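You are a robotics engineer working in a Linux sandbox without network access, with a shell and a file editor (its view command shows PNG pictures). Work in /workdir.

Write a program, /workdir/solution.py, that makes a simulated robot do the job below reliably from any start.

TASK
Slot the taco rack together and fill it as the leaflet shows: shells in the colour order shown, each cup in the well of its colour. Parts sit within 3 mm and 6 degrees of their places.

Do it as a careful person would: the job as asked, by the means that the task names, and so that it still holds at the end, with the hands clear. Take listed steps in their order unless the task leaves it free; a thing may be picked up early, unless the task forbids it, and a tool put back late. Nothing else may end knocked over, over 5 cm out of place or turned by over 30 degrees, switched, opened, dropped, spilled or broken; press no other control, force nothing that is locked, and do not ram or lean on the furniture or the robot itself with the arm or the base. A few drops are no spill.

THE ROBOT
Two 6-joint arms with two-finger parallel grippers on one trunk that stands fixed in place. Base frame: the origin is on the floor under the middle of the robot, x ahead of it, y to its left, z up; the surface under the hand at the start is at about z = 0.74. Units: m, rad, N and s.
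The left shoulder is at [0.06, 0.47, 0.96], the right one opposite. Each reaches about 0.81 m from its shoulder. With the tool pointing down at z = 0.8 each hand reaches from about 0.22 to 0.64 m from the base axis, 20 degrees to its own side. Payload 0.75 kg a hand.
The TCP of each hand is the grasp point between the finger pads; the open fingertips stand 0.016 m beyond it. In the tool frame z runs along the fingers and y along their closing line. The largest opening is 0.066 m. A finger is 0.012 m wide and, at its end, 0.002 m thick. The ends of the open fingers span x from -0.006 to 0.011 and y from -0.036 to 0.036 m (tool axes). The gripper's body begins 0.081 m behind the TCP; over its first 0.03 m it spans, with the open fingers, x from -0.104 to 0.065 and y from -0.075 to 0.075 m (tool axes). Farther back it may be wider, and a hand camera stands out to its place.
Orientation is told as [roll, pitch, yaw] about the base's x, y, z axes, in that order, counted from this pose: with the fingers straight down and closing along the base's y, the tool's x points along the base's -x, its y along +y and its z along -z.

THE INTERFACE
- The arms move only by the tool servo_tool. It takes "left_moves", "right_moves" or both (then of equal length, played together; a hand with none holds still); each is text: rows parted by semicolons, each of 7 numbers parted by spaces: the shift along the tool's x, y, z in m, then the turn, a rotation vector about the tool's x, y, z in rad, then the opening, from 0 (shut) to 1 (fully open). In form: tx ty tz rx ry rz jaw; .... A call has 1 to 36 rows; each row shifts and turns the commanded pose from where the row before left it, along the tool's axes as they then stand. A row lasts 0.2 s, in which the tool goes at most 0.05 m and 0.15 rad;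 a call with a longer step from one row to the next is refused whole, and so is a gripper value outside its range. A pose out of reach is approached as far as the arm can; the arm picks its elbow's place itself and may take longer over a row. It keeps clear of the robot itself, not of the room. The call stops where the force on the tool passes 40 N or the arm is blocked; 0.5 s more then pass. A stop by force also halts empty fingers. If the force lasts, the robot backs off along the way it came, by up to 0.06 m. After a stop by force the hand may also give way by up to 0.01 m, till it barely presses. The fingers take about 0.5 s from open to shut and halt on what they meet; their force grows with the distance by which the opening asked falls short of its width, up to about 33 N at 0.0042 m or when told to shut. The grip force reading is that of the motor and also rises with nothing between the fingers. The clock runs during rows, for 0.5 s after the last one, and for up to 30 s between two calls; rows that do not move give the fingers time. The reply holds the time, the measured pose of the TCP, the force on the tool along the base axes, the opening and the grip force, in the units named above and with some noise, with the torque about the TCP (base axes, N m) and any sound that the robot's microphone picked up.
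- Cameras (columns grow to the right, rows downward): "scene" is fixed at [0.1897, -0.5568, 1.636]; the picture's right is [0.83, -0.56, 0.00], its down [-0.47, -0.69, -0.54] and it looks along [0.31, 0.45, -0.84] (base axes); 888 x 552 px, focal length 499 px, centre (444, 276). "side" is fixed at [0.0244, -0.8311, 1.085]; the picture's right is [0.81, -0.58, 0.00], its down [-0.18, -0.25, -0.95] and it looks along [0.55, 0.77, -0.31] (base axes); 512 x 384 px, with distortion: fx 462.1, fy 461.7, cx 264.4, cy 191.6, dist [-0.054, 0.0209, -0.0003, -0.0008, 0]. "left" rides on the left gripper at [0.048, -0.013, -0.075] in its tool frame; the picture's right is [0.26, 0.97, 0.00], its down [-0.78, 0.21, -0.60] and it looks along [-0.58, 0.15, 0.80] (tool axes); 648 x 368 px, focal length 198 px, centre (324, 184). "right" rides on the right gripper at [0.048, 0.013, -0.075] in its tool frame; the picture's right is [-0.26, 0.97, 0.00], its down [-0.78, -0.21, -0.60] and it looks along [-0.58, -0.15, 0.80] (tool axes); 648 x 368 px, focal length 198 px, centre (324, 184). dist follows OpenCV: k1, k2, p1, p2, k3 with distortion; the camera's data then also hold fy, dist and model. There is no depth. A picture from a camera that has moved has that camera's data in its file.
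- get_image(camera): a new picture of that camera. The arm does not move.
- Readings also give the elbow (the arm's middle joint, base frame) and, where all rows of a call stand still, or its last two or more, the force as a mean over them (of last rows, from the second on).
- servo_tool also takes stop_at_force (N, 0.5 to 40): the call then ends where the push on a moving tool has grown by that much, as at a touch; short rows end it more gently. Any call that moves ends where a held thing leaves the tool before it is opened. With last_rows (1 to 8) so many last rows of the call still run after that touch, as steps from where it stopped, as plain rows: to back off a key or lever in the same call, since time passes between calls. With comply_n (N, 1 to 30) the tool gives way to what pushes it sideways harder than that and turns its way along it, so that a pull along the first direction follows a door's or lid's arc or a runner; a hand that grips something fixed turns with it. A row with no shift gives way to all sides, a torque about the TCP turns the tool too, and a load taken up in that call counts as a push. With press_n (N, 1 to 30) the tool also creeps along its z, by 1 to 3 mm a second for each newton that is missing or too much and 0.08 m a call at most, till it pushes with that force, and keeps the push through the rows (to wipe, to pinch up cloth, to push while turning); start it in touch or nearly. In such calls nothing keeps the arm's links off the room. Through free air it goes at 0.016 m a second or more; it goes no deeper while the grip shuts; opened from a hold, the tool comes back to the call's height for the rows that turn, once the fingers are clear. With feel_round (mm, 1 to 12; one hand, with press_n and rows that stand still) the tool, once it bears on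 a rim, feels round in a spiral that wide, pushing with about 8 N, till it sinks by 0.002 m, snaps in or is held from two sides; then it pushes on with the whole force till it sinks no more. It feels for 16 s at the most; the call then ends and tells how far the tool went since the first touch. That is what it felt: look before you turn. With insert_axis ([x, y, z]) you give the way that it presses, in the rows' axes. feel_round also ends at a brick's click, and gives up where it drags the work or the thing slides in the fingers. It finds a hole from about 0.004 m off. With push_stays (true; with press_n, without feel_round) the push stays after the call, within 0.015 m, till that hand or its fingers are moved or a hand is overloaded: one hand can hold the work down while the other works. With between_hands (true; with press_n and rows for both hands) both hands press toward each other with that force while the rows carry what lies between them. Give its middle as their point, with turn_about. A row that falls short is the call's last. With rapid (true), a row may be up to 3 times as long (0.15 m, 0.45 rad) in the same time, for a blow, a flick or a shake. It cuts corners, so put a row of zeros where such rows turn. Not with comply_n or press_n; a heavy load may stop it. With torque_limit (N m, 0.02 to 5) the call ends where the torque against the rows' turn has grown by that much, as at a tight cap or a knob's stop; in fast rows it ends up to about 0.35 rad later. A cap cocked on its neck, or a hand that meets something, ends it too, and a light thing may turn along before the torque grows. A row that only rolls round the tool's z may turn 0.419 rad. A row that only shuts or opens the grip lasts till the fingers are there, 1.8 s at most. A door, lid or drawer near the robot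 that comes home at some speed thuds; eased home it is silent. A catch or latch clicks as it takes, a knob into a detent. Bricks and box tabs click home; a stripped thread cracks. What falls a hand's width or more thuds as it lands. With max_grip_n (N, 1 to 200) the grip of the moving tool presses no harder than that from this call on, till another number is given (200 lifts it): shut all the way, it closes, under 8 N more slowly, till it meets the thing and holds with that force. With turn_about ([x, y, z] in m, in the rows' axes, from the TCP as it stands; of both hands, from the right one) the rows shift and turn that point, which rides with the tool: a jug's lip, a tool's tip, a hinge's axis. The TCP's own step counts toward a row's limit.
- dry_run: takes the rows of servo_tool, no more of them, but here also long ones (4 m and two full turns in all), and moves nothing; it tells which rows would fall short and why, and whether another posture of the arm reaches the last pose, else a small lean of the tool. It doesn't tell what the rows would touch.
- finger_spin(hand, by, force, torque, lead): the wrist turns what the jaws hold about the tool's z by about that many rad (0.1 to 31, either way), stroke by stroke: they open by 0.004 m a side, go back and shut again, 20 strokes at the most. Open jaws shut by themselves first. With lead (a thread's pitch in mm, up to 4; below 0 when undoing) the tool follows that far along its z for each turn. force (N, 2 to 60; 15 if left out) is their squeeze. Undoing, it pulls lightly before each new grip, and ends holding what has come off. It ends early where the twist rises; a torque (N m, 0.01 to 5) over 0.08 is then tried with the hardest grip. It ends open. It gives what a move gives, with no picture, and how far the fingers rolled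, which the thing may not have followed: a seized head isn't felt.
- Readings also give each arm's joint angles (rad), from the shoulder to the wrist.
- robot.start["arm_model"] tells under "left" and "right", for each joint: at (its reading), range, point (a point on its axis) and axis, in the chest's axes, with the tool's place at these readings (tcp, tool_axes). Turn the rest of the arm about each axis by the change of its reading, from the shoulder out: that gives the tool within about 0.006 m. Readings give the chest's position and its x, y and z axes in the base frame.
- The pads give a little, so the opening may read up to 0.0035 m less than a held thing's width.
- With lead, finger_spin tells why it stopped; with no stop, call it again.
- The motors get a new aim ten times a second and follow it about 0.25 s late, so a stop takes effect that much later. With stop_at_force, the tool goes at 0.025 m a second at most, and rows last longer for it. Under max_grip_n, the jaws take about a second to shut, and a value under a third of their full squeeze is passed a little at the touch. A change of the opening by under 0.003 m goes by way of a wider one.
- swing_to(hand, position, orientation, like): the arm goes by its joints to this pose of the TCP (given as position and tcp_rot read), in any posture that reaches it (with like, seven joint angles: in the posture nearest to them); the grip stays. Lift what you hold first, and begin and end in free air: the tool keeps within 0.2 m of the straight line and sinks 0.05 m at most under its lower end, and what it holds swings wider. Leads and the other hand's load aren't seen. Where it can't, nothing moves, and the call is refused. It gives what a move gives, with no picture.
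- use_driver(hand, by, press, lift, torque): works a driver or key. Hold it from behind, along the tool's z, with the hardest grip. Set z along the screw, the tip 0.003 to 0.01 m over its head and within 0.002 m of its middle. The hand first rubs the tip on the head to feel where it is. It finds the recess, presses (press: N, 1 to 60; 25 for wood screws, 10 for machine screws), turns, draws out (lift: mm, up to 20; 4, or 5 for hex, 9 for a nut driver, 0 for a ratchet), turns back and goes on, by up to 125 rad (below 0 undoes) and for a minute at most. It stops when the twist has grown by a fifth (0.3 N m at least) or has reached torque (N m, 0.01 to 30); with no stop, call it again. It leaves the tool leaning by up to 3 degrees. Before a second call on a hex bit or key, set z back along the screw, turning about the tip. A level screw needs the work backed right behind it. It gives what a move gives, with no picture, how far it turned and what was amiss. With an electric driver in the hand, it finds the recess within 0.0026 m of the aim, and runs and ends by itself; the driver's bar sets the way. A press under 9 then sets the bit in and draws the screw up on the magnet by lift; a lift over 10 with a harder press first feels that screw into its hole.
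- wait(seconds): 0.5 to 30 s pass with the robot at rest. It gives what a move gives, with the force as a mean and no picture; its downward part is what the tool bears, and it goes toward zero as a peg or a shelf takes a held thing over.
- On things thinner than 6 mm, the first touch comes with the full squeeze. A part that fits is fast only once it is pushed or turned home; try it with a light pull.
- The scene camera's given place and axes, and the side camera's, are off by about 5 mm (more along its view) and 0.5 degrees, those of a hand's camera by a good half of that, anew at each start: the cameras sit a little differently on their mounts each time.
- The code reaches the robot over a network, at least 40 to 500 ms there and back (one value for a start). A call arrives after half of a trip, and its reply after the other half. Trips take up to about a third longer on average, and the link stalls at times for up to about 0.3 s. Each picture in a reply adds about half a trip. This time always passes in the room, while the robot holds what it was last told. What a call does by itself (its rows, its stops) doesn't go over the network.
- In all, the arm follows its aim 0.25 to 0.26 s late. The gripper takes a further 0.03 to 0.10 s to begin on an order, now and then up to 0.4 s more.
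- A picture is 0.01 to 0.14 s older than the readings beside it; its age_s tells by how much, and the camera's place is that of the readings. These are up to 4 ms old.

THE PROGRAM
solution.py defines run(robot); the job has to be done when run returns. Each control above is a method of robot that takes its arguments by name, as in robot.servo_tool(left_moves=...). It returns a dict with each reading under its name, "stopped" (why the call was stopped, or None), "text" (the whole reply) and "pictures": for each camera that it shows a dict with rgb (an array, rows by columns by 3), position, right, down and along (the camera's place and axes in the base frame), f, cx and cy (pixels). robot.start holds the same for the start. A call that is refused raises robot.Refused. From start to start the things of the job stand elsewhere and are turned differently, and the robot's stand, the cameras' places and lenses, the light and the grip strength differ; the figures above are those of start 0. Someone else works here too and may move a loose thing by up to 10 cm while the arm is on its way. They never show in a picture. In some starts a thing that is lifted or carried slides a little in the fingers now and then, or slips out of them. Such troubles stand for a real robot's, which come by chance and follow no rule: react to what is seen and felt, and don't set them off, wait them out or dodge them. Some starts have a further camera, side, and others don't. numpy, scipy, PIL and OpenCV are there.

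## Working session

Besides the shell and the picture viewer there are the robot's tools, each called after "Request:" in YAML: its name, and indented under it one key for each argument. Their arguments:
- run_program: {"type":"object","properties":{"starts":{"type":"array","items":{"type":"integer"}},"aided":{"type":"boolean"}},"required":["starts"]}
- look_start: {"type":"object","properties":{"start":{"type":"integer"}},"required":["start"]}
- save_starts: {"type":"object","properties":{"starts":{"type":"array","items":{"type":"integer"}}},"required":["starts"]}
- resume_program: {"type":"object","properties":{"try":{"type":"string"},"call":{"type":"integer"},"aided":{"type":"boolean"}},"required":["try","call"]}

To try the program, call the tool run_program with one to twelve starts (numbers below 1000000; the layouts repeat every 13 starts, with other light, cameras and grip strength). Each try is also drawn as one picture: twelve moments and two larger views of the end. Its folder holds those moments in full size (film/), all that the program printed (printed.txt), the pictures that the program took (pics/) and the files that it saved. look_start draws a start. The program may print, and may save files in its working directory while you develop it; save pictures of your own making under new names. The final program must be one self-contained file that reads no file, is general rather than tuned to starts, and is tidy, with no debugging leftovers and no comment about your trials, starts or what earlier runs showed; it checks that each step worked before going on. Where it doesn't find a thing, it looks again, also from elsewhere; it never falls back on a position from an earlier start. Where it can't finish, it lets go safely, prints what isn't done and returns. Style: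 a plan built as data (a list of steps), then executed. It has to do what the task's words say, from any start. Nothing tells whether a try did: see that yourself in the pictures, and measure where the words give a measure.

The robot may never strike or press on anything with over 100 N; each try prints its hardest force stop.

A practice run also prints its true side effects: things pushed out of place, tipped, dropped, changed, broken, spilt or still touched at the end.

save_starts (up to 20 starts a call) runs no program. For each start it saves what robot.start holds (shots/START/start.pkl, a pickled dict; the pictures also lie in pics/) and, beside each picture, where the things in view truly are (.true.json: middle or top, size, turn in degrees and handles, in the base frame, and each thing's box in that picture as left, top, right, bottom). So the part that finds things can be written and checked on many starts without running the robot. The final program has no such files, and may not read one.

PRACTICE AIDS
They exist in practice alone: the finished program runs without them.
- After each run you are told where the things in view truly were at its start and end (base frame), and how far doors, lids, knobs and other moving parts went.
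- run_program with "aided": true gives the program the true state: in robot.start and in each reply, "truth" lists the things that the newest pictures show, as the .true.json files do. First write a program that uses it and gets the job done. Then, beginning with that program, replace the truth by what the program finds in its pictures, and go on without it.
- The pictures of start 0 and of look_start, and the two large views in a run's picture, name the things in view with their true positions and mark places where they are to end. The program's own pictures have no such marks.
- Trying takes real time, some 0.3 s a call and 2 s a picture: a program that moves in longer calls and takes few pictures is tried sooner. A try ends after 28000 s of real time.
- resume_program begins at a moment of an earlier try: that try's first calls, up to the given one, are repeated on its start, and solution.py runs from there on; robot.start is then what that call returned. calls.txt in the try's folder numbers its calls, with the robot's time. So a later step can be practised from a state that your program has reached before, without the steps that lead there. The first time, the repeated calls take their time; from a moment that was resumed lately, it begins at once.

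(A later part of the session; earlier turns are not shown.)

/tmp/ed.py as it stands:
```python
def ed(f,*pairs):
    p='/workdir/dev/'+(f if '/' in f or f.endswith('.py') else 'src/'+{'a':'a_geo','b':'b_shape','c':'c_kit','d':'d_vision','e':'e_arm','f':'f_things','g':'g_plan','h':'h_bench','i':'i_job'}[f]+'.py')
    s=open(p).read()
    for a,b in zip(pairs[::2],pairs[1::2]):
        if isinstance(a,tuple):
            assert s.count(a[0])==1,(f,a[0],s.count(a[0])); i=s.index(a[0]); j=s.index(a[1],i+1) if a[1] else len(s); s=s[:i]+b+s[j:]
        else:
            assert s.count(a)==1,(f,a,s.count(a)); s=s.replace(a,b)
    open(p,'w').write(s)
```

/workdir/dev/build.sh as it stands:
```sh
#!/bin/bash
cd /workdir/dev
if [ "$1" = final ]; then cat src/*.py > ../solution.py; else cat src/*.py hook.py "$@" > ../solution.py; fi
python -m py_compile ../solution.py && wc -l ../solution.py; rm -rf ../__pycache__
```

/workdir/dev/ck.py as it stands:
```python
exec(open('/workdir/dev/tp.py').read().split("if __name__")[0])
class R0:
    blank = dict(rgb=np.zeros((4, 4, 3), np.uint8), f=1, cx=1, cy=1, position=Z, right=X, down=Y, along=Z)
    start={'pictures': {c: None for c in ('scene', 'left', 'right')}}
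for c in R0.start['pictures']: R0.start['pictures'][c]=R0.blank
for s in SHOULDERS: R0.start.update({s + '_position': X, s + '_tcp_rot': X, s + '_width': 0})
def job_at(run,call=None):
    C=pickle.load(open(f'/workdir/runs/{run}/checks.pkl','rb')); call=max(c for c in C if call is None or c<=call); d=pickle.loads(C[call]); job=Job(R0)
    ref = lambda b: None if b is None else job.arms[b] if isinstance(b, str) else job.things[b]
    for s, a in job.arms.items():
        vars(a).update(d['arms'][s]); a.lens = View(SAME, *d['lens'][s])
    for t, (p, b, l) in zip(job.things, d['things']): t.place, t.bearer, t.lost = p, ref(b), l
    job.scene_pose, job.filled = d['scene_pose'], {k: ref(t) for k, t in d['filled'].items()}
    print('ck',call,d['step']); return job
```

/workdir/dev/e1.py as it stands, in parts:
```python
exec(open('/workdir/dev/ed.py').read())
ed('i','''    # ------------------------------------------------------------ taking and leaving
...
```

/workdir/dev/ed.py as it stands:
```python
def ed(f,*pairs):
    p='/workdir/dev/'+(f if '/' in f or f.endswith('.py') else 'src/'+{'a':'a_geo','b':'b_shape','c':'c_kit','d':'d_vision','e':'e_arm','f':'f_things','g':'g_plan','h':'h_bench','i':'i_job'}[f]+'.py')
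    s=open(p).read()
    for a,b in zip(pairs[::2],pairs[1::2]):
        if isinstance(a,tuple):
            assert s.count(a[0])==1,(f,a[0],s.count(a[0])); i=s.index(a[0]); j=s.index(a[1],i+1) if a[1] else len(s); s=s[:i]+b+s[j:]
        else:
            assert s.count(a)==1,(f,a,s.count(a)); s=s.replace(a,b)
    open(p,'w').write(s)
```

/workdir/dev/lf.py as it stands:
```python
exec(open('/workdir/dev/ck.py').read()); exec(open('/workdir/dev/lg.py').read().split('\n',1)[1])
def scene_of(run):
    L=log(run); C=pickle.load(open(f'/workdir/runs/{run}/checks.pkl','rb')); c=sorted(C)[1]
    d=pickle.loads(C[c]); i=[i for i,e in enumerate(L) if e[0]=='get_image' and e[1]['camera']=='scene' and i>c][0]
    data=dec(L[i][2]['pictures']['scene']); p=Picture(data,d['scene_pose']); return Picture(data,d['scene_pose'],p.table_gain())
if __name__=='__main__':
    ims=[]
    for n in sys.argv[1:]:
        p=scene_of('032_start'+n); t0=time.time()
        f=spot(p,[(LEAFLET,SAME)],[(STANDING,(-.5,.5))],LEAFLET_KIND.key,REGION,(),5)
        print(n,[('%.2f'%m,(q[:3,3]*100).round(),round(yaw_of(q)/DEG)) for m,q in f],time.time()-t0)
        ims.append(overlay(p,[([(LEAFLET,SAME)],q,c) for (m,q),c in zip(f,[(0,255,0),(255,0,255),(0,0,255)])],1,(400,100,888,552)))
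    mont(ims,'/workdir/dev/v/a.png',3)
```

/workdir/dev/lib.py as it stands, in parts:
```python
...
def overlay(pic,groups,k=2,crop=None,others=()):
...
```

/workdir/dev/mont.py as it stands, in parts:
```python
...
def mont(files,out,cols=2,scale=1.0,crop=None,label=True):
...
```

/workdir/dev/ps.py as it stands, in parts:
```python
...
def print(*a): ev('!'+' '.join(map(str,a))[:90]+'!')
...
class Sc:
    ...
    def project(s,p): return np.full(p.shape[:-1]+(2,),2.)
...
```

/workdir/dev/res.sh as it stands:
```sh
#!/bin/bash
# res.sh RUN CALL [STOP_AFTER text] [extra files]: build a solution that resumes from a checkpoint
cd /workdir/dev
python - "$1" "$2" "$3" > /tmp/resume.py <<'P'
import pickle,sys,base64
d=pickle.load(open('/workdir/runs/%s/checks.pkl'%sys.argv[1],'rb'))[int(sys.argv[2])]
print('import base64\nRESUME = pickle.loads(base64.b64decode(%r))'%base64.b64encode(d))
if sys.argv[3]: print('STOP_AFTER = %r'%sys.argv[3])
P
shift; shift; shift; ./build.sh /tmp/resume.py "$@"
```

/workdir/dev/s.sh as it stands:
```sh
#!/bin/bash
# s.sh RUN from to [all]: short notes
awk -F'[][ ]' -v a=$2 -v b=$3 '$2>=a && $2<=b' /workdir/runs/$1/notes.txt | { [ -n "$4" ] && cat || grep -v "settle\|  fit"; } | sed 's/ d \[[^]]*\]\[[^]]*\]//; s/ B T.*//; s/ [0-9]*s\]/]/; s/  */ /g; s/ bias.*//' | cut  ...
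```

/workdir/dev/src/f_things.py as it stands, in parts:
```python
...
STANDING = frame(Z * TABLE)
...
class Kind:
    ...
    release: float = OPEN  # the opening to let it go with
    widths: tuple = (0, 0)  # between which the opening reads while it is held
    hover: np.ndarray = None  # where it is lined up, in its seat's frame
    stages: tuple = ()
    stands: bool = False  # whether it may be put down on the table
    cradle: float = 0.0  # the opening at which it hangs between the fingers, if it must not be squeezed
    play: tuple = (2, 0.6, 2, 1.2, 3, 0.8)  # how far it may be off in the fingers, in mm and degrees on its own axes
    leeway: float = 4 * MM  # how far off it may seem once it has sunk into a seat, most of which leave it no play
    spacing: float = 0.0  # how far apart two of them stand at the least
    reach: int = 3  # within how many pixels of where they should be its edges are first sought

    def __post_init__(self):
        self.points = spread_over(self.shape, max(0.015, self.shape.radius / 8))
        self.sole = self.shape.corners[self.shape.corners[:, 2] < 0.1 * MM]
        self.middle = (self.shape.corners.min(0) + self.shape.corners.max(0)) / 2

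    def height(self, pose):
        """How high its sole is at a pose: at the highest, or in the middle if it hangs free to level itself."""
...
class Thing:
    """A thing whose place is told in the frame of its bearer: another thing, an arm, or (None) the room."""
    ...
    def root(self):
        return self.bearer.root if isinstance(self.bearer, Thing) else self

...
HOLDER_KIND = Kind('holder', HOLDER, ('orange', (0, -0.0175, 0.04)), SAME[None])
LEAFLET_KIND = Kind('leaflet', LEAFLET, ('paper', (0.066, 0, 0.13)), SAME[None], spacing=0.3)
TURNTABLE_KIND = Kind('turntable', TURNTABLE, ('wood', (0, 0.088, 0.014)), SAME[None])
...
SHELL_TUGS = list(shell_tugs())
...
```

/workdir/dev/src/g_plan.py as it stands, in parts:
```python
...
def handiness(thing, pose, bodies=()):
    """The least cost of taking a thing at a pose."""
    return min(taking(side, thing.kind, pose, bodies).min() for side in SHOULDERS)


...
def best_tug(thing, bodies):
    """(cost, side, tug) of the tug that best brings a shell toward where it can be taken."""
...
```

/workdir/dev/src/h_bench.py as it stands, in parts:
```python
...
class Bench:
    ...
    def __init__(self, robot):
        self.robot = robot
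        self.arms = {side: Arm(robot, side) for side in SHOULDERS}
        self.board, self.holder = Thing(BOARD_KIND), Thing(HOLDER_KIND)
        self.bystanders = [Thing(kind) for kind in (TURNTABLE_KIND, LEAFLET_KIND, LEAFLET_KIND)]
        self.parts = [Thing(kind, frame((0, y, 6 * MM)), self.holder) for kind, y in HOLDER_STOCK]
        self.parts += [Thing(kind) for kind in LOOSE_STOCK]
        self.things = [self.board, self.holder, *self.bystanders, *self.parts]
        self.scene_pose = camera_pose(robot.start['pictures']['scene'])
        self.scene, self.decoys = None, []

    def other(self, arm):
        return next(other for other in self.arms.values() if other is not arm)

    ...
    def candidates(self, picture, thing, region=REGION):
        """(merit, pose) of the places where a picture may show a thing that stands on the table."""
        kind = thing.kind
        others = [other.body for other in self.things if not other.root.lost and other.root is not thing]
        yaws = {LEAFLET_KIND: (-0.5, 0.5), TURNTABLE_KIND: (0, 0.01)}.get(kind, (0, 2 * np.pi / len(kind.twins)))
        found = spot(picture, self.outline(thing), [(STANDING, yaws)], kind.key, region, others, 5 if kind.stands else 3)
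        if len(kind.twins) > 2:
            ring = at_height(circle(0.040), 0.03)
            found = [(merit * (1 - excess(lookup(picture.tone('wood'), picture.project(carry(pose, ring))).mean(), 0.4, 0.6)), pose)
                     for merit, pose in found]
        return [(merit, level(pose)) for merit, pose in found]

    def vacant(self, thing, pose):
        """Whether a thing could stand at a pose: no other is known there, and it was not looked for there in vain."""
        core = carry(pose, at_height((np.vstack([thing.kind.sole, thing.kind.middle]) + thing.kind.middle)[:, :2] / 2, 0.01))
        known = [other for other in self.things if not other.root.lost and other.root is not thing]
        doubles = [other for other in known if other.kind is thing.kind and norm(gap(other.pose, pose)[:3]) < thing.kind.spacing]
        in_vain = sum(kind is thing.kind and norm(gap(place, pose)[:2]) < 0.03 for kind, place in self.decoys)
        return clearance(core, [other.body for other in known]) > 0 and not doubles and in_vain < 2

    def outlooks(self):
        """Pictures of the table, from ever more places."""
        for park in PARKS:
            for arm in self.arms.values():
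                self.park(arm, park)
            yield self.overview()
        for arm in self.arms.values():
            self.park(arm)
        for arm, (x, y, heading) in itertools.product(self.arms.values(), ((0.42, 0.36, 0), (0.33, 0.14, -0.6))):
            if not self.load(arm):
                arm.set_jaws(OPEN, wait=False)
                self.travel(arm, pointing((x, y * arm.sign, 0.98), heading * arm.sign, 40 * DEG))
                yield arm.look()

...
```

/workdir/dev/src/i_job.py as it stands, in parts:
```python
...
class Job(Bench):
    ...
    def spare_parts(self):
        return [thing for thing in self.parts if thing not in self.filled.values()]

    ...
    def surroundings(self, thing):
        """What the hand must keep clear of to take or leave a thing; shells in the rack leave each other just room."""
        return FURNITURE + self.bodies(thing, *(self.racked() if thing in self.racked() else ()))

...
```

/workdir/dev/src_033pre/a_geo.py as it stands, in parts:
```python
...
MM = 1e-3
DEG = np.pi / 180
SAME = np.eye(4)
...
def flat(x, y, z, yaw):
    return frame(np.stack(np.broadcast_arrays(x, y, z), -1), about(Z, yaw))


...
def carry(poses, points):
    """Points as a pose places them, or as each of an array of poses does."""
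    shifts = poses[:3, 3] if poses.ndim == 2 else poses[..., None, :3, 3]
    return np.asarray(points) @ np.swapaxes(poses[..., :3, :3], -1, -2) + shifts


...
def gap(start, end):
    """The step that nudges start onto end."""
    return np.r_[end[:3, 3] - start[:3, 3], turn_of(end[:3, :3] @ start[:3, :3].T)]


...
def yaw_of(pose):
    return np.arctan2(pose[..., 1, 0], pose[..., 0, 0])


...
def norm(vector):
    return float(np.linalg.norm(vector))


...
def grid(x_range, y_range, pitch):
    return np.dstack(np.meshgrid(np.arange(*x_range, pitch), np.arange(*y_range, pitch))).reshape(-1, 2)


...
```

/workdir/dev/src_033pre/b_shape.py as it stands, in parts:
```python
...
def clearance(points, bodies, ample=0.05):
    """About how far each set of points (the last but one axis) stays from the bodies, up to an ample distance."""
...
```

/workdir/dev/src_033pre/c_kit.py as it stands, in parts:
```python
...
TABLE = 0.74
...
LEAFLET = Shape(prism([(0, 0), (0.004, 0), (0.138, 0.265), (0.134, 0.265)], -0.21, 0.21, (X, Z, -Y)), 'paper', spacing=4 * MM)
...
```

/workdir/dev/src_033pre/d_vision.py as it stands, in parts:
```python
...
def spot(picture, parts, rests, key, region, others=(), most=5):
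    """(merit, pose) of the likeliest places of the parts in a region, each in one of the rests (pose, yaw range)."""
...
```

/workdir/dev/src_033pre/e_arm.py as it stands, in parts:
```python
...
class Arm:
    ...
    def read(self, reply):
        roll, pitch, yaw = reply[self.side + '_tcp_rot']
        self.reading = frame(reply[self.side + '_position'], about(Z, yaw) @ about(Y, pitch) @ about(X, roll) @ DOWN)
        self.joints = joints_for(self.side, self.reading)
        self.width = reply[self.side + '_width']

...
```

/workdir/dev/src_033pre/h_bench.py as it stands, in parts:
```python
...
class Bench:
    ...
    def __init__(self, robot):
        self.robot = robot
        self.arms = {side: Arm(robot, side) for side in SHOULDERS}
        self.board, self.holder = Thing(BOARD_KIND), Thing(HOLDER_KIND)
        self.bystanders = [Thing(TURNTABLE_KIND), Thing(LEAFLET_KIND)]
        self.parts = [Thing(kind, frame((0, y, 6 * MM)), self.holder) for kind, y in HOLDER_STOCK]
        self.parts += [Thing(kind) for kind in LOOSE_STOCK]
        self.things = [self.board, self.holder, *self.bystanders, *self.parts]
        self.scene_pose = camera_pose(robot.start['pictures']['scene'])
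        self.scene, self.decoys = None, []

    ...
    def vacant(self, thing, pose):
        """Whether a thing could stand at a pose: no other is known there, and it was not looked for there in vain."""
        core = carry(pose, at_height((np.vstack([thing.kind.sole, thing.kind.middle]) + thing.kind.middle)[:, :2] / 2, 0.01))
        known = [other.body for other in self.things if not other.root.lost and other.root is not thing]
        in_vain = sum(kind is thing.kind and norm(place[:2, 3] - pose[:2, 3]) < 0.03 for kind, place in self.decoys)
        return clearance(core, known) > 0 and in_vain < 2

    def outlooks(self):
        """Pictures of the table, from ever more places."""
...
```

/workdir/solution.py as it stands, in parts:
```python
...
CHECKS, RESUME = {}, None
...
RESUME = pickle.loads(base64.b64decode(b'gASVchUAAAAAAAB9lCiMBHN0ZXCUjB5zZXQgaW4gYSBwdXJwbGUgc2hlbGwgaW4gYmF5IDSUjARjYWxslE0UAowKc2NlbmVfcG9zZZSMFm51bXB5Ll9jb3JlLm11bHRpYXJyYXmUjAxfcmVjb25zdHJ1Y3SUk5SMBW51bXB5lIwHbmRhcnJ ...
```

View /workdir/dev/v/a.png

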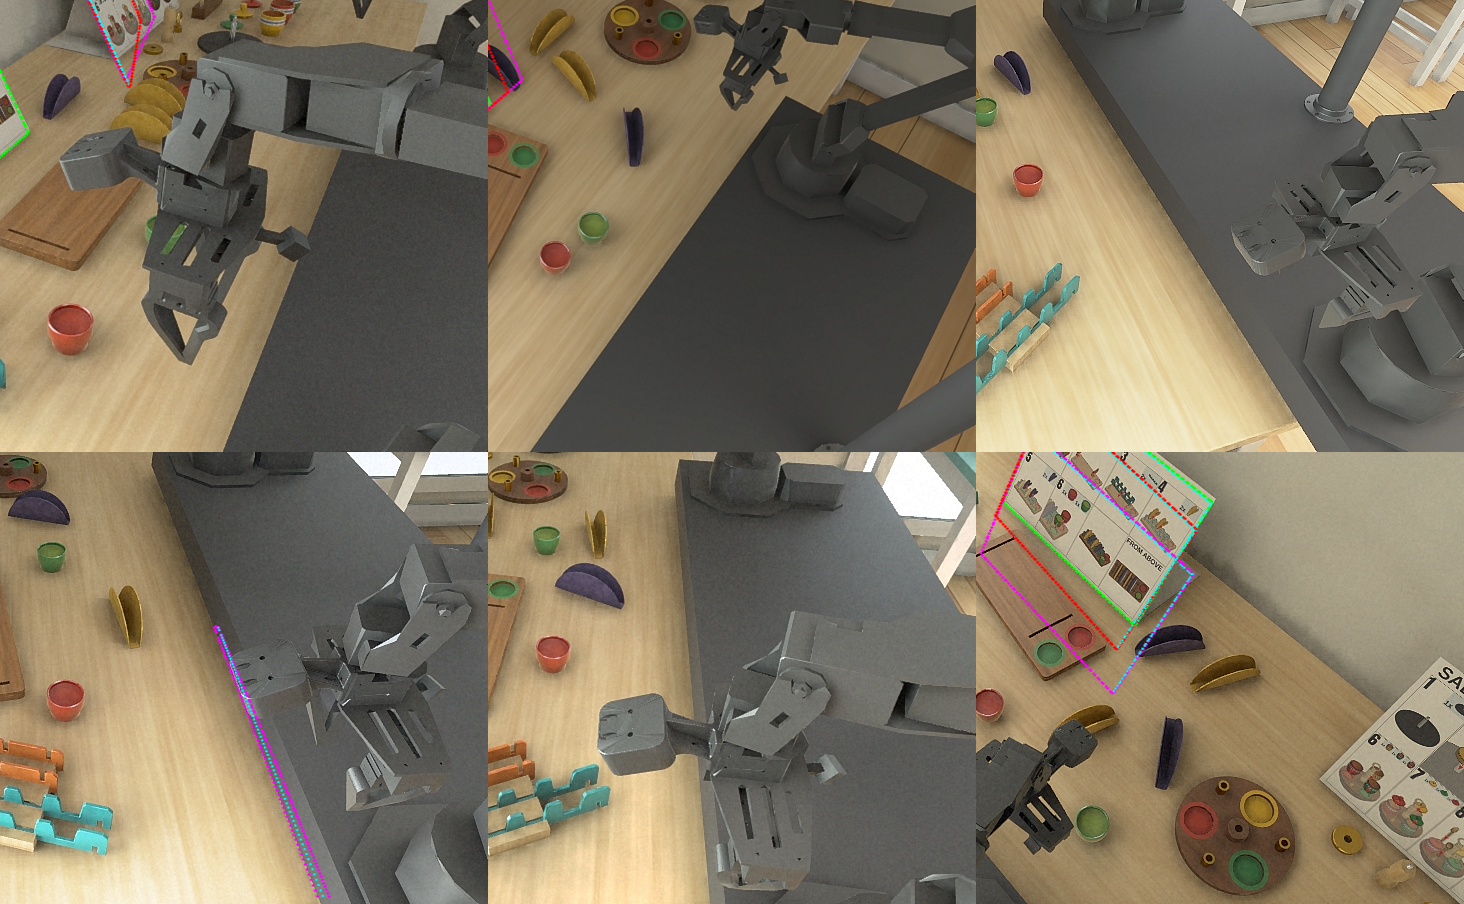

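```bash
cd /workdir/dev; export OMP_NUM_THREADS=1 OPENBLAS_NUM_THREADS=1; cat > /tmp/t3.py <<'E'
exec(open('/workdir/dev/lf.py').read().split("if __name__")[0])
R=grid((0.55,0.9),(-0.95,-0.4),6*MM); ims=[]
for n in sys.argv[1:]:
    p=scene_of('032_start'+n); t0=time.time()
    f=spot(p,[(LEAFLET,SAME)],[(STANDING,(-.5,.5))],LEAFLET_KIND.key,R,(),3); f.sort(key=lambda o:-o[0])
    print(n,[('%.2f'%m,(q[:2,3]*100).round(),round(yaw_of(q)/DEG),(carry(q,[0,.21,0])[:2]*100).round()) for m,q in f],'%.1f'%(time.time()-t0))
    c=np.clip(p.project(np.array([.72,-.6,.8])),(160,130),p.size-(160,130))
    ims.append(overlay(p,[([(LEAFLET,SAME)],q,c) for (m,q),c in zip(f,[(0,255,0),(255,0,255)])],1,(*(c-(160,130)).astype(int),*(c+(160,130)).astype(int))))
mont(ims,'/workdir/dev/v/a.png',4)
E
python /tmp/t3.py 143 144 146 147 148 149 150 151 152 153 155 156
```

```text
143 [] 0.0
144 [('0.34', array([ 81., -42.]), 1, array([ 81., -21.])), ('0.27', array([ 83., -52.]), 12, array([ 79., -31.])), ('0.24', array([ 80., -50.]), 10, array([ 76., -29.]))] 0.7
146 [('0.48', array([ 75., -84.]), -2, array([ 76., -64.])), ('0.38', array([ 74., -81.]), -20, array([ 81., -62.])), ('0.34', array([ 80., -84.]), 3, array([ 79., -63.]))] 1.4
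147 [('0.65', array([ 71., -87.]), -1, array([ 71., -66.])), ('0.54', array([ 78., -93.]), 4, array([ 76., -72.])), ('0.52', array([ 70., -95.]), -1, array([ 71., -74.]))] 2.0
148 [('0.47', array([ 72., -82.]), 0, array([ 72., -61.])), ('0.43', array([ 68., -86.]), 10, array([ 65., -65.])), ('0.38', array([ 71., -76.]), 0, array([ 71., -55.]))] 1.5
149 [('0.53', array([ 72., -76.]), 0, array([ 72., -55.])), ('0.53', array([ 74., -72.]), 13, array([ 69., -52.])), ('0.50', array([ 71., -71.]), 7, array([ 68., -50.]))] 3.3
150 [('0.37', array([ 69., -73.]), 23, array([ 61., -54.])), ('0.35', array([ 66., -69.]), 26, array([ 57., -50.])), ('0.34', array([ 71., -70.]), 0, array([ 71., -49.]))] 1.4
151 [('0.58', array([ 71., -91.]), 0, array([ 71., -70.])), ('0.49', array([ 78., -94.]), 15, array([ 72., -74.])), ('0.48', array([ 70., -85.]), 3, array([ 69., -64.]))] 2.0
152 [('0.61', array([ 72., -85.]), 0, array([ 72., -64.])), ('0.57', array([ 71., -83.]), 0, array([ 71., -62.])), ('0.54', array([ 80., -84.]), 25, array([ 71., -65.]))] 2.0
153 [('0.66', array([ 71., -87.]), -1, array([ 71., -66.])), ('0.64', array([ 82., -93.]), 21, array([ 75., -73.])), ('0.54', array([ 71., -84.]), 0, array([ 71., -63.]))] 2.2
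155 [('0.19', array([ 84., -58.]), -28, array([ 94., -39.])), ('0.12', array([ 72., -48.]), -4, array([ 73., -27.])), ('0.09', array([ 77., -52.]), 16, array([ 71., -32.]))] 1.2
156 [('0.45', array([ 71., -82.]), 0, array([ 71., -61.])), ('0.41', array([ 71., -78.]), 0, array([ 71., -57.])), ('0.24', array([ 58., -87.]), 4, array([ 57., -66.]))] 2.1
```

View /workdir/dev/v/a.png

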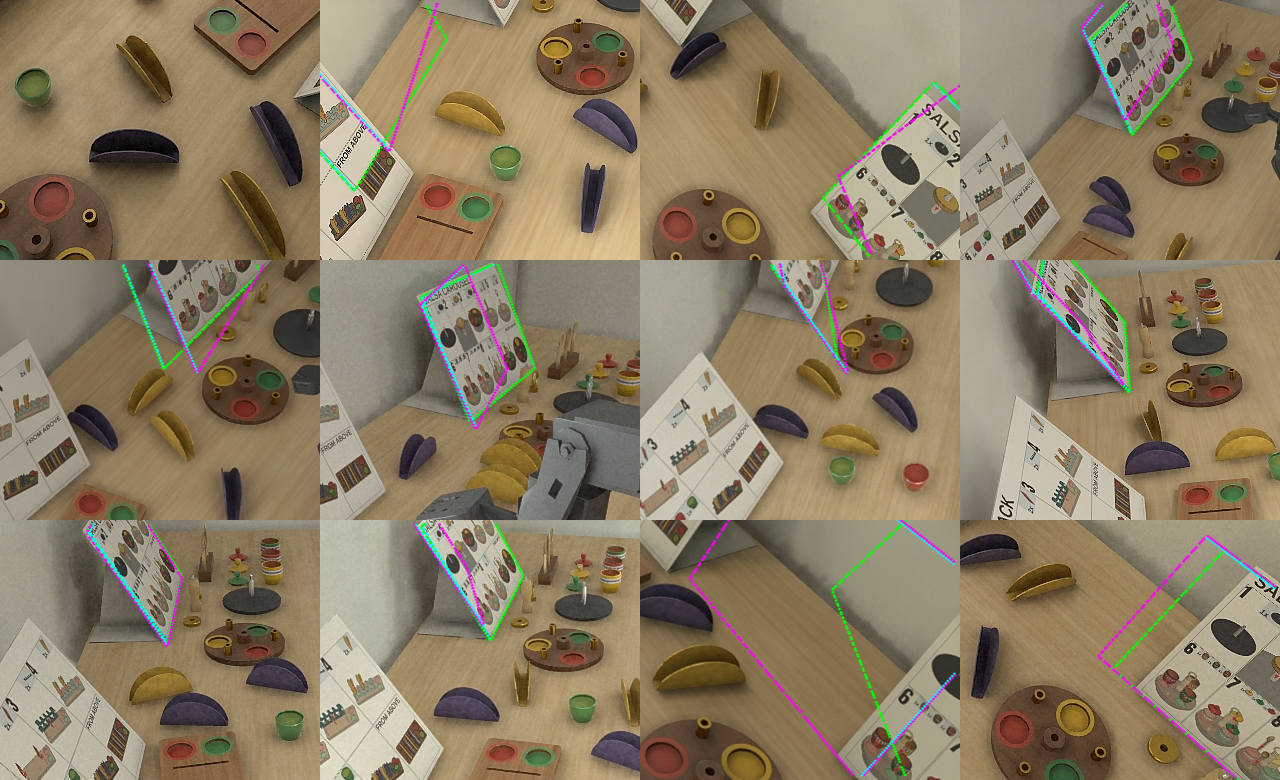

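```bash
cd /workdir/dev; export OMP_NUM_THREADS=1 OPENBLAS_NUM_THREADS=1; cat > /tmp/e.py <<'E'
exec(open('/workdir/dev/ed.py').read())
ed('h', "[Thing(kind) for kind in (TURNTABLE_KIND, LEAFLET_KIND, LEAFLET_KIND)]", "[Thing(TURNTABLE_KIND), Thing(LEAFLET_KIND)]",
("""        known = [other for other in self.things if not other.root.lost and other.root is not thing]
        doubles""", "    def outlooks"),
"""        known = [other.body for other in self.things if not other.root.lost and other.root is not thing]
        in_vain = sum(kind is thing.kind and norm(gap(place, pose)[:2]) < 0.03 for kind, place in self.decoys)
        return clearance(core, known) > 0 and in_vain < 2

""",
"PARKS = ", "BACKDROP = grid((0.55, 0.95), (-0.35, 0.4), 6 * MM)\nPARKS = ",
"""        yaws = {LEAFLET_KIND: (-0.5, 0.5), TURNTABLE_KIND: (0, 0.01)}.get(kind, (0, 2 * np.pi / len(kind.twins)))
""",
"""        whole_turn = (0, 2 * np.pi / len(kind.twins))
        yaws, region = {LEAFLET_KIND: ((-0.3, 0.3), BACKDROP), TURNTABLE_KIND: ((0, 0.01), region)}.get(kind, (whole_turn, region))
""")
ed('f', "    spacing: float = 0.0  # how far apart two of them stand at the least\n", "", ", spacing=0.3)", ")")
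E
python /tmp/e.py; cat > /tmp/t2.py <<'E'
exec(open('/workdir/dev/ck.py').read())
j=job_at('032_start149',532); j.bystanders[1].place=flat(.71,.06,TABLE,0); j.bystanders[0].place=flat(.52,-.51,TABLE,0)
t=[t for t in j.spare_parts() if t.kind.cradle][0]; B=j.surroundings(t)
for yaw in (60,75,90,105,120):
  print('yaw',yaw)
  for x in (.69,.71,.72,.73,.74,.76):
    t.place=flat(x,-.289,TABLE,yaw*DEG); c,s,g=best_tug(t,B); i=[k for k,q in enumerate(SHELL_TUGS) if q is g][0]
    print('  %.2f h%.0f c%.0f'%(x,handiness(t,t.pose,B),c), 'skew',(0,20,40,55)[i//4%4] if i<64 else 'draw', 'tilt',(20,33,40,46)[i%4],end=';')
  print()
E
time python /tmp/t2.py
```

```text
ck 532 set in a purple shell in bay 4
yaw 60
  0.69 h10 c3 skew draw tilt 33;  0.71 hinf c5 skew 0 tilt 40;  0.72 hinf c7 skew 0 tilt 40;  0.73 hinf c10 skew 0 tilt 40;  0.74 hinf c15 skew 20 tilt 40;  0.76 hinf c33 skew 20 tilt 46;
yaw 75
  0.69 hinf c5 skew 20 tilt 33;  0.71 hinf c11 skew 20 tilt 40;  0.72 hinf c18 skew 20 tilt 40;  0.73 hinf c30 skew 20 tilt 46;  0.74 hinf c30 skew 40 tilt 40;  0.76 hinf c39 skew 40 tilt 46;
yaw 90
  0.69 hinf c24 skew 40 tilt 40;  0.71 hinf c27 skew 40 tilt 40;  0.72 hinf c30 skew 55 tilt 40;  0.73 hinf c33 skew 55 tilt 40;  0.74 hinf c35 skew 55 tilt 46;  0.76 hinf cinf skew 0 tilt 20;
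yaw 105
  0.69 hinf c28 skew 55 tilt 40;  0.71 hinf c39 skew 55 tilt 46;  0.72 hinf cinf skew 0 tilt 20;  0.73 hinf cinf skew 0 tilt 20;  0.74 hinf cinf skew 0 tilt 20;  0.76 hinf cinf skew 0 tilt 20;
yaw 120
  0.69 hinf c24 skew 40 tilt 40;  0.71 hinf c28 skew 40 tilt 46;  0.72 hinf c30 skew 55 tilt 40;  0.73 hinf c33 skew 55 tilt 40;  0.74 hinf c35 skew 55 tilt 46;  0.76 hinf cinf skew 0 tilt 20;
real	0m5.316s
user	0m5.232s
sys	0m0.080s
```

```bash
cd /workdir/dev; cat > /tmp/x.py <<'E'
RESUME['things'][3]=(flat(.71,.06,TABLE,0),None,False); RESUME['things'][2]=(flat(.52,-.51,TABLE,0),None,False)
E
./res.sh 032_start149 532 "" /tmp/x.py; tail -3 /workdir/solution.py | cut -c1-150
```

```text
2362 ../solution.py
import base64
RESUME = pickle.loads(base64.b64decode(b'gASVchUAAAAAAAB9lCiMBHN0ZXCUjB5zZXQgaW4gYSBwdXJwbGUgc2hlbGwgaW4gYmF5IDSUjARjYWxslE0UAowKc2NlbmVfcG9zZZSMFm51b
RESUME['things'][3]=(flat(.71,.06,TABLE,0),None,False); RESUME['things'][2]=(flat(.52,-.51,TABLE,0),None,False)
```

Request:
resume_program:
  try: "032_start149"
  call: 532
  aided: true

```text
start 149: the program ran to its end; ended at 1719 s after 315 calls; force stops 0; side effects: none; picture: runs/033_start149/film.png
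truly, at the start (base frame, m): taco board middle [0.527, -0.012, 0.749], turned -89.0 degrees; cross foot middle [0.553, 0.345, 0.767], turned -90.0 degrees; notched rail middle [0.552, 0.415, 0.768], turned 0.0 degrees; cross foot middle [0.553, 0.31, 0.767], turned -90.0 degrees; notched rail middle [0.552, 0.38, 0.768], turned 0.0 degrees; taco shell middle [0.54, -0.362, 0.771], turned 83.0 degrees; taco shell middle [0.714, -0.289, 0.771], turned 3.0 degrees; taco shell middle [0.516, -0.245, 0.771], turned -91.0 degrees; taco shell middle [0.326, -0.121, 0.771], turned 71.0 degrees; guacamole cup middle [0.365, 0.043, 0.76], turned 114.0 degrees; salsa cup middle [0.396, 0.277, 0.76], turned 75.0 degrees; slotted holder middle [0.553, 0.362, 0.751], turned -90.0 degrees
truly, at the end (base frame, m): taco board middle [0.405, -0.027, 0.749], turned 153.0 degrees; cross foot middle [0.336, 0.008, 0.772], turned 153.0 degrees; notched rail middle [0.423, -0.07, 0.78], turned 153.0 degrees; cross foot middle [0.538, -0.094, 0.772], turned 153.0 degrees; notched rail middle [0.45, -0.016, 0.78], turned 153.0 degrees; taco shell middle [0.417, -0.03, 0.803], turned 153.0 degrees; taco shell middle [0.371, -0.007, 0.803], turned -27.0 degrees; taco shell middle [0.502, -0.078, 0.803], turned -27.0 degrees; taco shell middle [0.46, -0.054, 0.803], turned 153.0 degrees; guacamole cup middle [0.307, 0.063, 0.771], turned 175.0 degrees; salsa cup middle [0.275, 0.0, 0.771], turned -42.0 degrees; turntable middle [0.525, -0.515, 0.759], turned -90.0 degrees; slotted holder middle [0.552, 0.363, 0.751], turned -90.0 degrees
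The taco rack is built and filled.
END 0,-1,0 0,0,0 1,0,0 0,0,0 1,1,1 -1,-3,1! 0,-1,1 0,-2,1 0,0,0 0,-1,0
[847 1719s] wall 947 cpu 164 MB 311
```

```bash
cd /workdir/dev; ./s.sh 033_start149 532 850 | grep -v "settle\|  fit\|cand" | cut -c1-150 | head -150
```

```text
[533] STEP set in a purple shell in bay 4
[533] tug purple shell right [ 71.8 -28.9] 93.94 tilt 40.00 
[546] tug purple shell right [ 70.8 -27.3] 84.87 tilt 40.00 
[559] tug purple shell right [ 69.2 -25.4] 67.47 tilt 40.00 
[571] pick purple shell right cost 3.82 grip 3 [ 66.9 -24. ]
[579] shut 32.00 [-1.8 0.5 -0.1][-0.2 -0. 0.2]
[581] meas purple shell 1 sup 0.79 sig 1.07 T[ 1 -3 1] y-0 t1
[581] put down purple shell [ 49. -24.5]
[583] let go
[587] pick purple shell right cost 1.94 grip 1 [ 49. -24.5]
[595] shut 32.00 [-1.6 -1.1 -1.3][-0. 0.3 0.1]
[597] meas purple shell 1 sup 0.74 sig 0.93 T[ 3 0 -1] y-1 t2
[597] SET_IN
[600] watch True range 0.31 [20.2 13.1 19.2]
[602] meas purple shell 2 sup 0.97 sig 0.71 seat [-5.5 0.8 50.9][0.1 3.7 0.5] T[ 2 -5 2] y0 t3
[608] meas purple shell 2 sup 0.92 sig 0.74 seat [-0.8 -1.2 39.7][ 0.1 3.5 -0.8] T[ 2 -4 0] y-0 t3
[612] meas purple shell 2 sup 0.94 sig 0.71 seat [-2.9 0.4 37.7][ 0.3 3.9 -0.2] T[ 2 -3 0] y-1 t3
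[612] lower
[615] meas purple shell 2 sup 0.89 sig 0.63 seat [-2.2 1. 10.4][ 0.6 3.9 -0.2] T[ 2 -3 1] y-1 t3
[618] meas purple shell 2 sup 0.92 sig 0.62 seat [-0.3 1.1 -0.1][ 0.3 0.6 -0.3] T[ 1 -3 0] y-1 t0
[618] lowered True
[620] meas purple shell 2 sup 0.89 sig 0.63 seat [-0.4 1. 0. ][ 0.4 0.2 -0.3] T[ 2 -3 0] y-1 t0
[620] meas purple shell 2 sup 0.87 sig 0.62 seat [-0.5 1. -0. ][ 0.4 -0. -0.2] T[ 1 -3 0] y-1 t0
[620] SITS a purple shell in bay 4 True
[620] let go
[626] meas purple shell 2 sup 0.88 sig 0.71 seat [-0.5 1. -0.2][ 0.1 -0.1 -0.1] T[ 1 -2 -2] y-0 t0
[626] meas purple shell 2 sup 0.92 sig 0.67 seat [-0.2 1. 0. ][0.1 0. 0. ] T[ 1 -2 -1] y-0 t0
[626] SITS a purple shell in bay 4 True
[626] STEP set in the red cup
[626] pick red cup left cost 0.00 grip 1 [39.9 27.7]
[635] shut 54.50 [ 1.1 1.1 -0.1][ 0.4 -0.2 0. ]
[637] meas red cup 1 sup 0.50 sig 0.98 T[ 4 -2 -1] y-0 t0
[637] SET_IN
[642] watch True range 0.30 [ 16.5 -18. 17.6]
[644] meas red cup 2 sup 0.88 sig 0.56 seat [-5. -2. 23.5][0.3 0.7 0.1] T[2 3 2] y-0 t1
[649] meas red cup 2 sup 0.85 sig 0.60 seat [ 0.1 0.9 16. ][-0. 0.6 0.1] T[2 2 1] y-0 t1
[649] lower
[652] meas red cup 2 sup 0.94 sig 0.71 seat [ 1.1 0.3 -0.4][-0.1 -0.4 0. ] T[1 3 0] y-0 t0
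[652] lowered True
[652] let go
[659] meas red cup 2 sup 0.70 sig 0.84 seat [ 1.2 -0.1 -0.4][-0.1 -0.7 -0.2] T[ 1 2 -1] y-0 t0
[659] meas red cup 2 sup 0.78 sig 0.61 seat [ 0.6 -0. 0. ][-0. 0. -0.2] T[0 2 0] y-0 t0
[659] SITS the red cup True
[659] STEP set in the green cup
[659] pick green cup left cost 0.00 grip 1 [24.1 15.7]
[667] shut 54.80 [-0. 0.9 -0.3][0.1 0. 0. ]
[669] meas green cup 1 sup 0.69 sig 0.72 T[-2 3 1] y-0 t0
[669] SET_IN
[672] watch True range 0.25 [ 0.9 -20.4 14.6]
[674] meas green cup 2 sup 0.74 sig 2.31 seat [-5.1 -1.6 25.7][-0.3 4.1 -0.1] T[-2 4 9] y-0 t1
[680] meas green cup 2 sup 0.56 sig 2.39 seat [-1.2 1.2 14.2][ 0.2 2.7 -0.1] T[-3 3 8] y-0 t4
[680] lower
[683] meas green cup 2 sup 0.62 sig 0.79 seat [7.8 4.3 7.6][ 1.1 -0.4 0.2] T[0 3 0] y-0 t0
[686] meas green cup 2 sup 0.69 sig 0.74 seat [5.3 1. 6.1][-0.5 -2.5 0.3] T[ 2 3 -1] y-0 t1
[686] lowered False
[689] meas green cup 2 sup 0.72 sig 0.66 seat [ 1.2 -0.5 13.7][-0.1 -1.2 -0.4] T[1 2 0] y-0 t0
[694] meas green cup 2 sup 0.67 sig 0.69 seat [-0.2 -0.2 13.1][-0.4 -0.2 0. ] T[2 3 0] y-0 t1
[694] lower
[697] meas green cup 2 sup 0.61 sig 0.79 seat [-1.1 0.2 1.3][-0.4 0.7 0.1] T[0 3 2] y-0 t1
[697] lowered True
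[697] let go
[704] meas green cup 2 sup 0.67 sig 0.68 seat [-0.5 0.1 0.4][-0.3 0.5 0.3] T[0 3 0] y-0 t0
[704] meas green cup 2 sup 0.72 sig 0.49 seat [-0.1 0.2 0. ][-0.2 -0. 0.3] T[0 3 0] y-0 t0
[704] SITS the green cup True
[704] STEP check a yellow shell in bay 1
[709] watch True range 0.26 [17.3 6.1 18.1]
[711] watch True range 0.22 [-13.2 -4.3 17.4]
[713] meas yellow shell 2 sup 0.88 sig 0.71 seat [-0.6 0.9 -0.9][-0.2 -0.1 0.9] T[ 1 -3 -1] y1 t0
[713] meas yellow shell 2 sup 0.91 sig 0.66 seat [-0.3 1. 0. ][-0.4 -0. 1. ] T[ 1 -3 -1] y1 t0
[713] SITS a yellow shell in bay 1 True
[713] STEP check a yellow shell in bay 3
[719] watch True range 0.22 [14.7 3.5 15.9]
[721] watch True range 0.22 [-16.1 -3.6 14.3]
[723] meas yellow shell 2 sup 0.62 sig 0.76 seat [ 1.7 -0.1 -1.9][-0.3 -0.3 0.4] T[ 1 -1 -3] y0 t0
[723] meas yellow shell 2 sup 0.64 sig 0.63 seat [ 1.1 -0.5 0. ][0.9 0. 1.2] T[ 1 -2 -1] y1 t0
[723] SITS a yellow shell in bay 3 True
[723] STEP check a purple shell in bay 2
[729] watch True range 0.22 [14.5 4.1 15.8]
[731] watch True range 0.22 [-15.7 -4.8 14.3]
[733] meas purple shell 2 sup 0.78 sig 0.66 seat [ 1. -1.1 -0.6][ 0.3 -0.3 0.4] T[ 2 -3 -1] y0 t0
[733] meas purple shell 2 sup 0.78 sig 0.61 seat [ 0.5 -1.2 0. ][0.4 0. 0.5] T[ 2 -3 -1] y0 t0
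[733] SITS a purple shell in bay 2 True
[733] STEP check a purple shell in bay 4
[738] watch True range 0.22 [10.8 9. 17.2]
[740] watch True range 0.22 [-12.3 -3.7 18.4]
[742] meas purple shell 2 sup 0.72 sig 0.74 seat [-2.6 1. 0.4][-0.2 0. -0. ] T[ 1 -1 -1] y-0 t0
[742] meas purple shell 2 sup 0.85 sig 0.67 seat [-4.5 1.1 0. ][-0. -0. 0.2] T[-1 -1 -1] y-0 t0
[742] SITS a purple shell in bay 4 False
[746] watch True range 0.22 [10.8 8.9 17.2]
[748] watch True range 0.22 [-12.3 -3.6 18.4]
[750] meas purple shell 2 sup 0.85 sig 0.74 seat [-5.4 0.3 0. ][-0.1 -0.3 0.2] T[-2 -2 -1] y-0 t0
[750] meas purple shell 2 sup 0.85 sig 0.66 seat [-5.6 0.2 -0. ][-0.1 -0. 0.2] T[-2 -3 -1] y-0 t0
[750] SITS a purple shell in bay 4 False
[750] pick purple shell right cost 0.44 grip 1 [37. -1.2]
[755] meas purple shell 1 sup 0.68 sig 1.09 seat [-4. 0.4 0.1][-0.7 0. 0.4] T[-3 -3 0] y0 t0
[759] shut 32.00 [-1.3 0.8 1.2][-0. -0. 0.]
[761] meas purple shell 1 sup 0.64 sig 0.88 seat [-2.7 0.7 50.5][-2.1 3.5 0.2] T[ 0 -3 -2] y-0 t5
[761] SET_IN
[764] watch True range 0.31 [-6.7 20.9 21.7]
[766] meas purple shell 2 sup 0.91 sig 0.95 seat [-5.8 -0.2 55.6][-1.7 5.3 0.2] T[ 1 -3 2] y-0 t6
[769] meas purple shell 2 sup 0.85 sig 0.92 seat [-2.6 -0.5 39.9][-1.5 5.4 -0.7] T[-1 -3 1] y-0 t6
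[776] meas purple shell 2 sup 0.85 sig 0.86 seat [-3. 1. 39.2][-1. 5.9 0.5] T[ 0 -2 1] y0 t6
[779] meas purple shell 2 sup 0.89 sig 0.87 seat [-3.7 -0.8 36.4][-1.8 5.6 0.2] T[ 0 -4 0] y-0 t7
[779] lower
[782] meas purple shell 2 sup 0.89 sig 0.69 seat [-4.1 0.4 9. ][-1.6 7.6 0.1] T[ 1 -3 0] y-0 t7
[785] meas purple shell 2 sup 0.89 sig 0.68 seat [ 0.6 1.1 -1.2][-0.8 1.9 0.2] T[ 1 -3 -1] y-0 t0
[785] lowered True
[787] meas purple shell 2 sup 0.90 sig 0.65 seat [ 0.6 1. -1.2][-0.8 1.5 0.1] T[ 2 -3 -1] y-0 t0
[787] meas purple shell 2 sup 0.92 sig 0.61 seat [ 0.7 1.3 -0. ][-0.4 -0. 0.1] T[ 1 -3 0] y-0 t0
[787] SITS a purple shell in bay 4 False
[790] meas purple shell 2 sup 0.82 sig 0.76 seat [-3. 0.5 41.2][-1.5 5.2 0.3] T[-1 -3 0] y-0 t6
[796] meas purple shell 2 sup 0.85 sig 0.86 seat [-5.2 0. 38.7][-0.9 6.9 -0.2] T[-1 -3 0] y-1 t7
[796] lower
[799] meas purple shell 2 sup 0.89 sig 0.72 seat [-4.5 1.1 9.3][-1.5 8.2 0.5] T[ 1 -3 0] y0 t7
[802] meas purple shell 2 sup 0.87 sig 0.66 seat [ 1.2 1.9 -0.6][-0.6 2.4 0.5] T[ 1 -2 -1] y0 t0
[802] lowered True
[804] meas purple shell 2 sup 0.88 sig 0.63 seat [ 1.3 1.5 -0.6][-0.8 1.8 0.6] T[ 1 -3 0] y0 t0
[804] meas purple shell 2 sup 0.93 sig 0.59 seat [1.3 1.6 0. ][-0.6 -0. 0.6] T[ 1 -3 1] y0 t0
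[804] SITS a purple shell in bay 4 False
[807] meas purple shell 2 sup 0.89 sig 0.78 seat [-4.7 1.1 40.2][-1. 6.8 0.1] T[ 0 -3 0] y-0 t8
[814] meas purple shell 2 sup 0.85 sig 0.77 seat [-6.9 -1.3 38.2][-1. 8.8 0.2] T[ 1 -3 1] y-0 t9
[814] lower
[817] meas purple shell 2 sup 0.91 sig 0.68 seat [-7. -0.5 10.1][-1. 9.7 0.1] T[ 0 -3 0] y-0 t9
[820] meas purple shell 2 sup 0.78 sig 0.62 seat [ 0.9 0.2 -0.3][-0.3 2.5 0.1] T[ 1 -3 0] y-0 t0
[820] lowered True
[822] meas purple shell 2 sup 0.82 sig 0.63 seat [ 0.9 -0.1 -0.3][-0.5 2. 0.2] T[ 1 -3 0] y-0 t0
[822] meas purple shell 2 sup 0.87 sig 0.61 seat [ 0.8 -0.2 -0. ][-0.5 -0. 0.3] T[ 0 -3 0] y-0 t0
[822] SITS a purple shell in bay 4 True
[822] let go
[828] meas purple shell 2 sup 0.93 sig 0.90 seat [1. 0.1 0.8][-0.2 0.1 0. ] T[ 0 -3 0] y-0 t0
[828] meas purple shell 2 sup 0.94 sig 0.72 seat [0.9 0.1 0. ][ 0.4 -0. -0.2] T[ 0 -3 -1] y-1 t0
[828] SITS a purple shell in bay 4 True
[828] STEP check the red cup
[832] watch True range 0.22 [-12.9 0.4 17.2]
[834] watch True range 0.22 [ 3.4 -13.3 16.6]
[836] meas red cup 2 sup 0.69 sig 0.75 seat [0.2 0.5 0. ][ 0.7 -0.2 -0.2] T[-1 3 0] y-0 t0
[836] meas red cup 2 sup 0.69 sig 0.56 seat [ 0.1 0.5 -0. ][ 0.6 -0. -0.2] T[-1 3 0] y-0 t0
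[836] SITS the red cup True
[836] STEP check the green cup
[840] watch True range 0.22 [-5.2 -7.1 19.9]
[842] watch True range 0.22 [ 9.2 -8.9 17.4]
[844] meas green cup 2 sup 0.67 sig 0.85 seat [ 0.5 0.5 -0.4][ 0.4 -0. 0.3] T[-1 1 -1] y-0 t0
[844] meas green cup 2 sup 0.70 sig 0.60 seat [0.7 0.4 0. ][0.6 0. 0.3] T[-1 1 -1] y-0 t0
[844] SITS the green cup True
[844] STEP take the hands away
[846] PRINT The taco rack is built and filled.
[847] PRINT END 0,-1,0 0,0,0 1,0,0 0,0,0 1,1,1 -1,-3,1! 0,-1,1 0,-2,1 0,0,0 0,-1,0
[847] wall 947 cpu 164 MB 311
```

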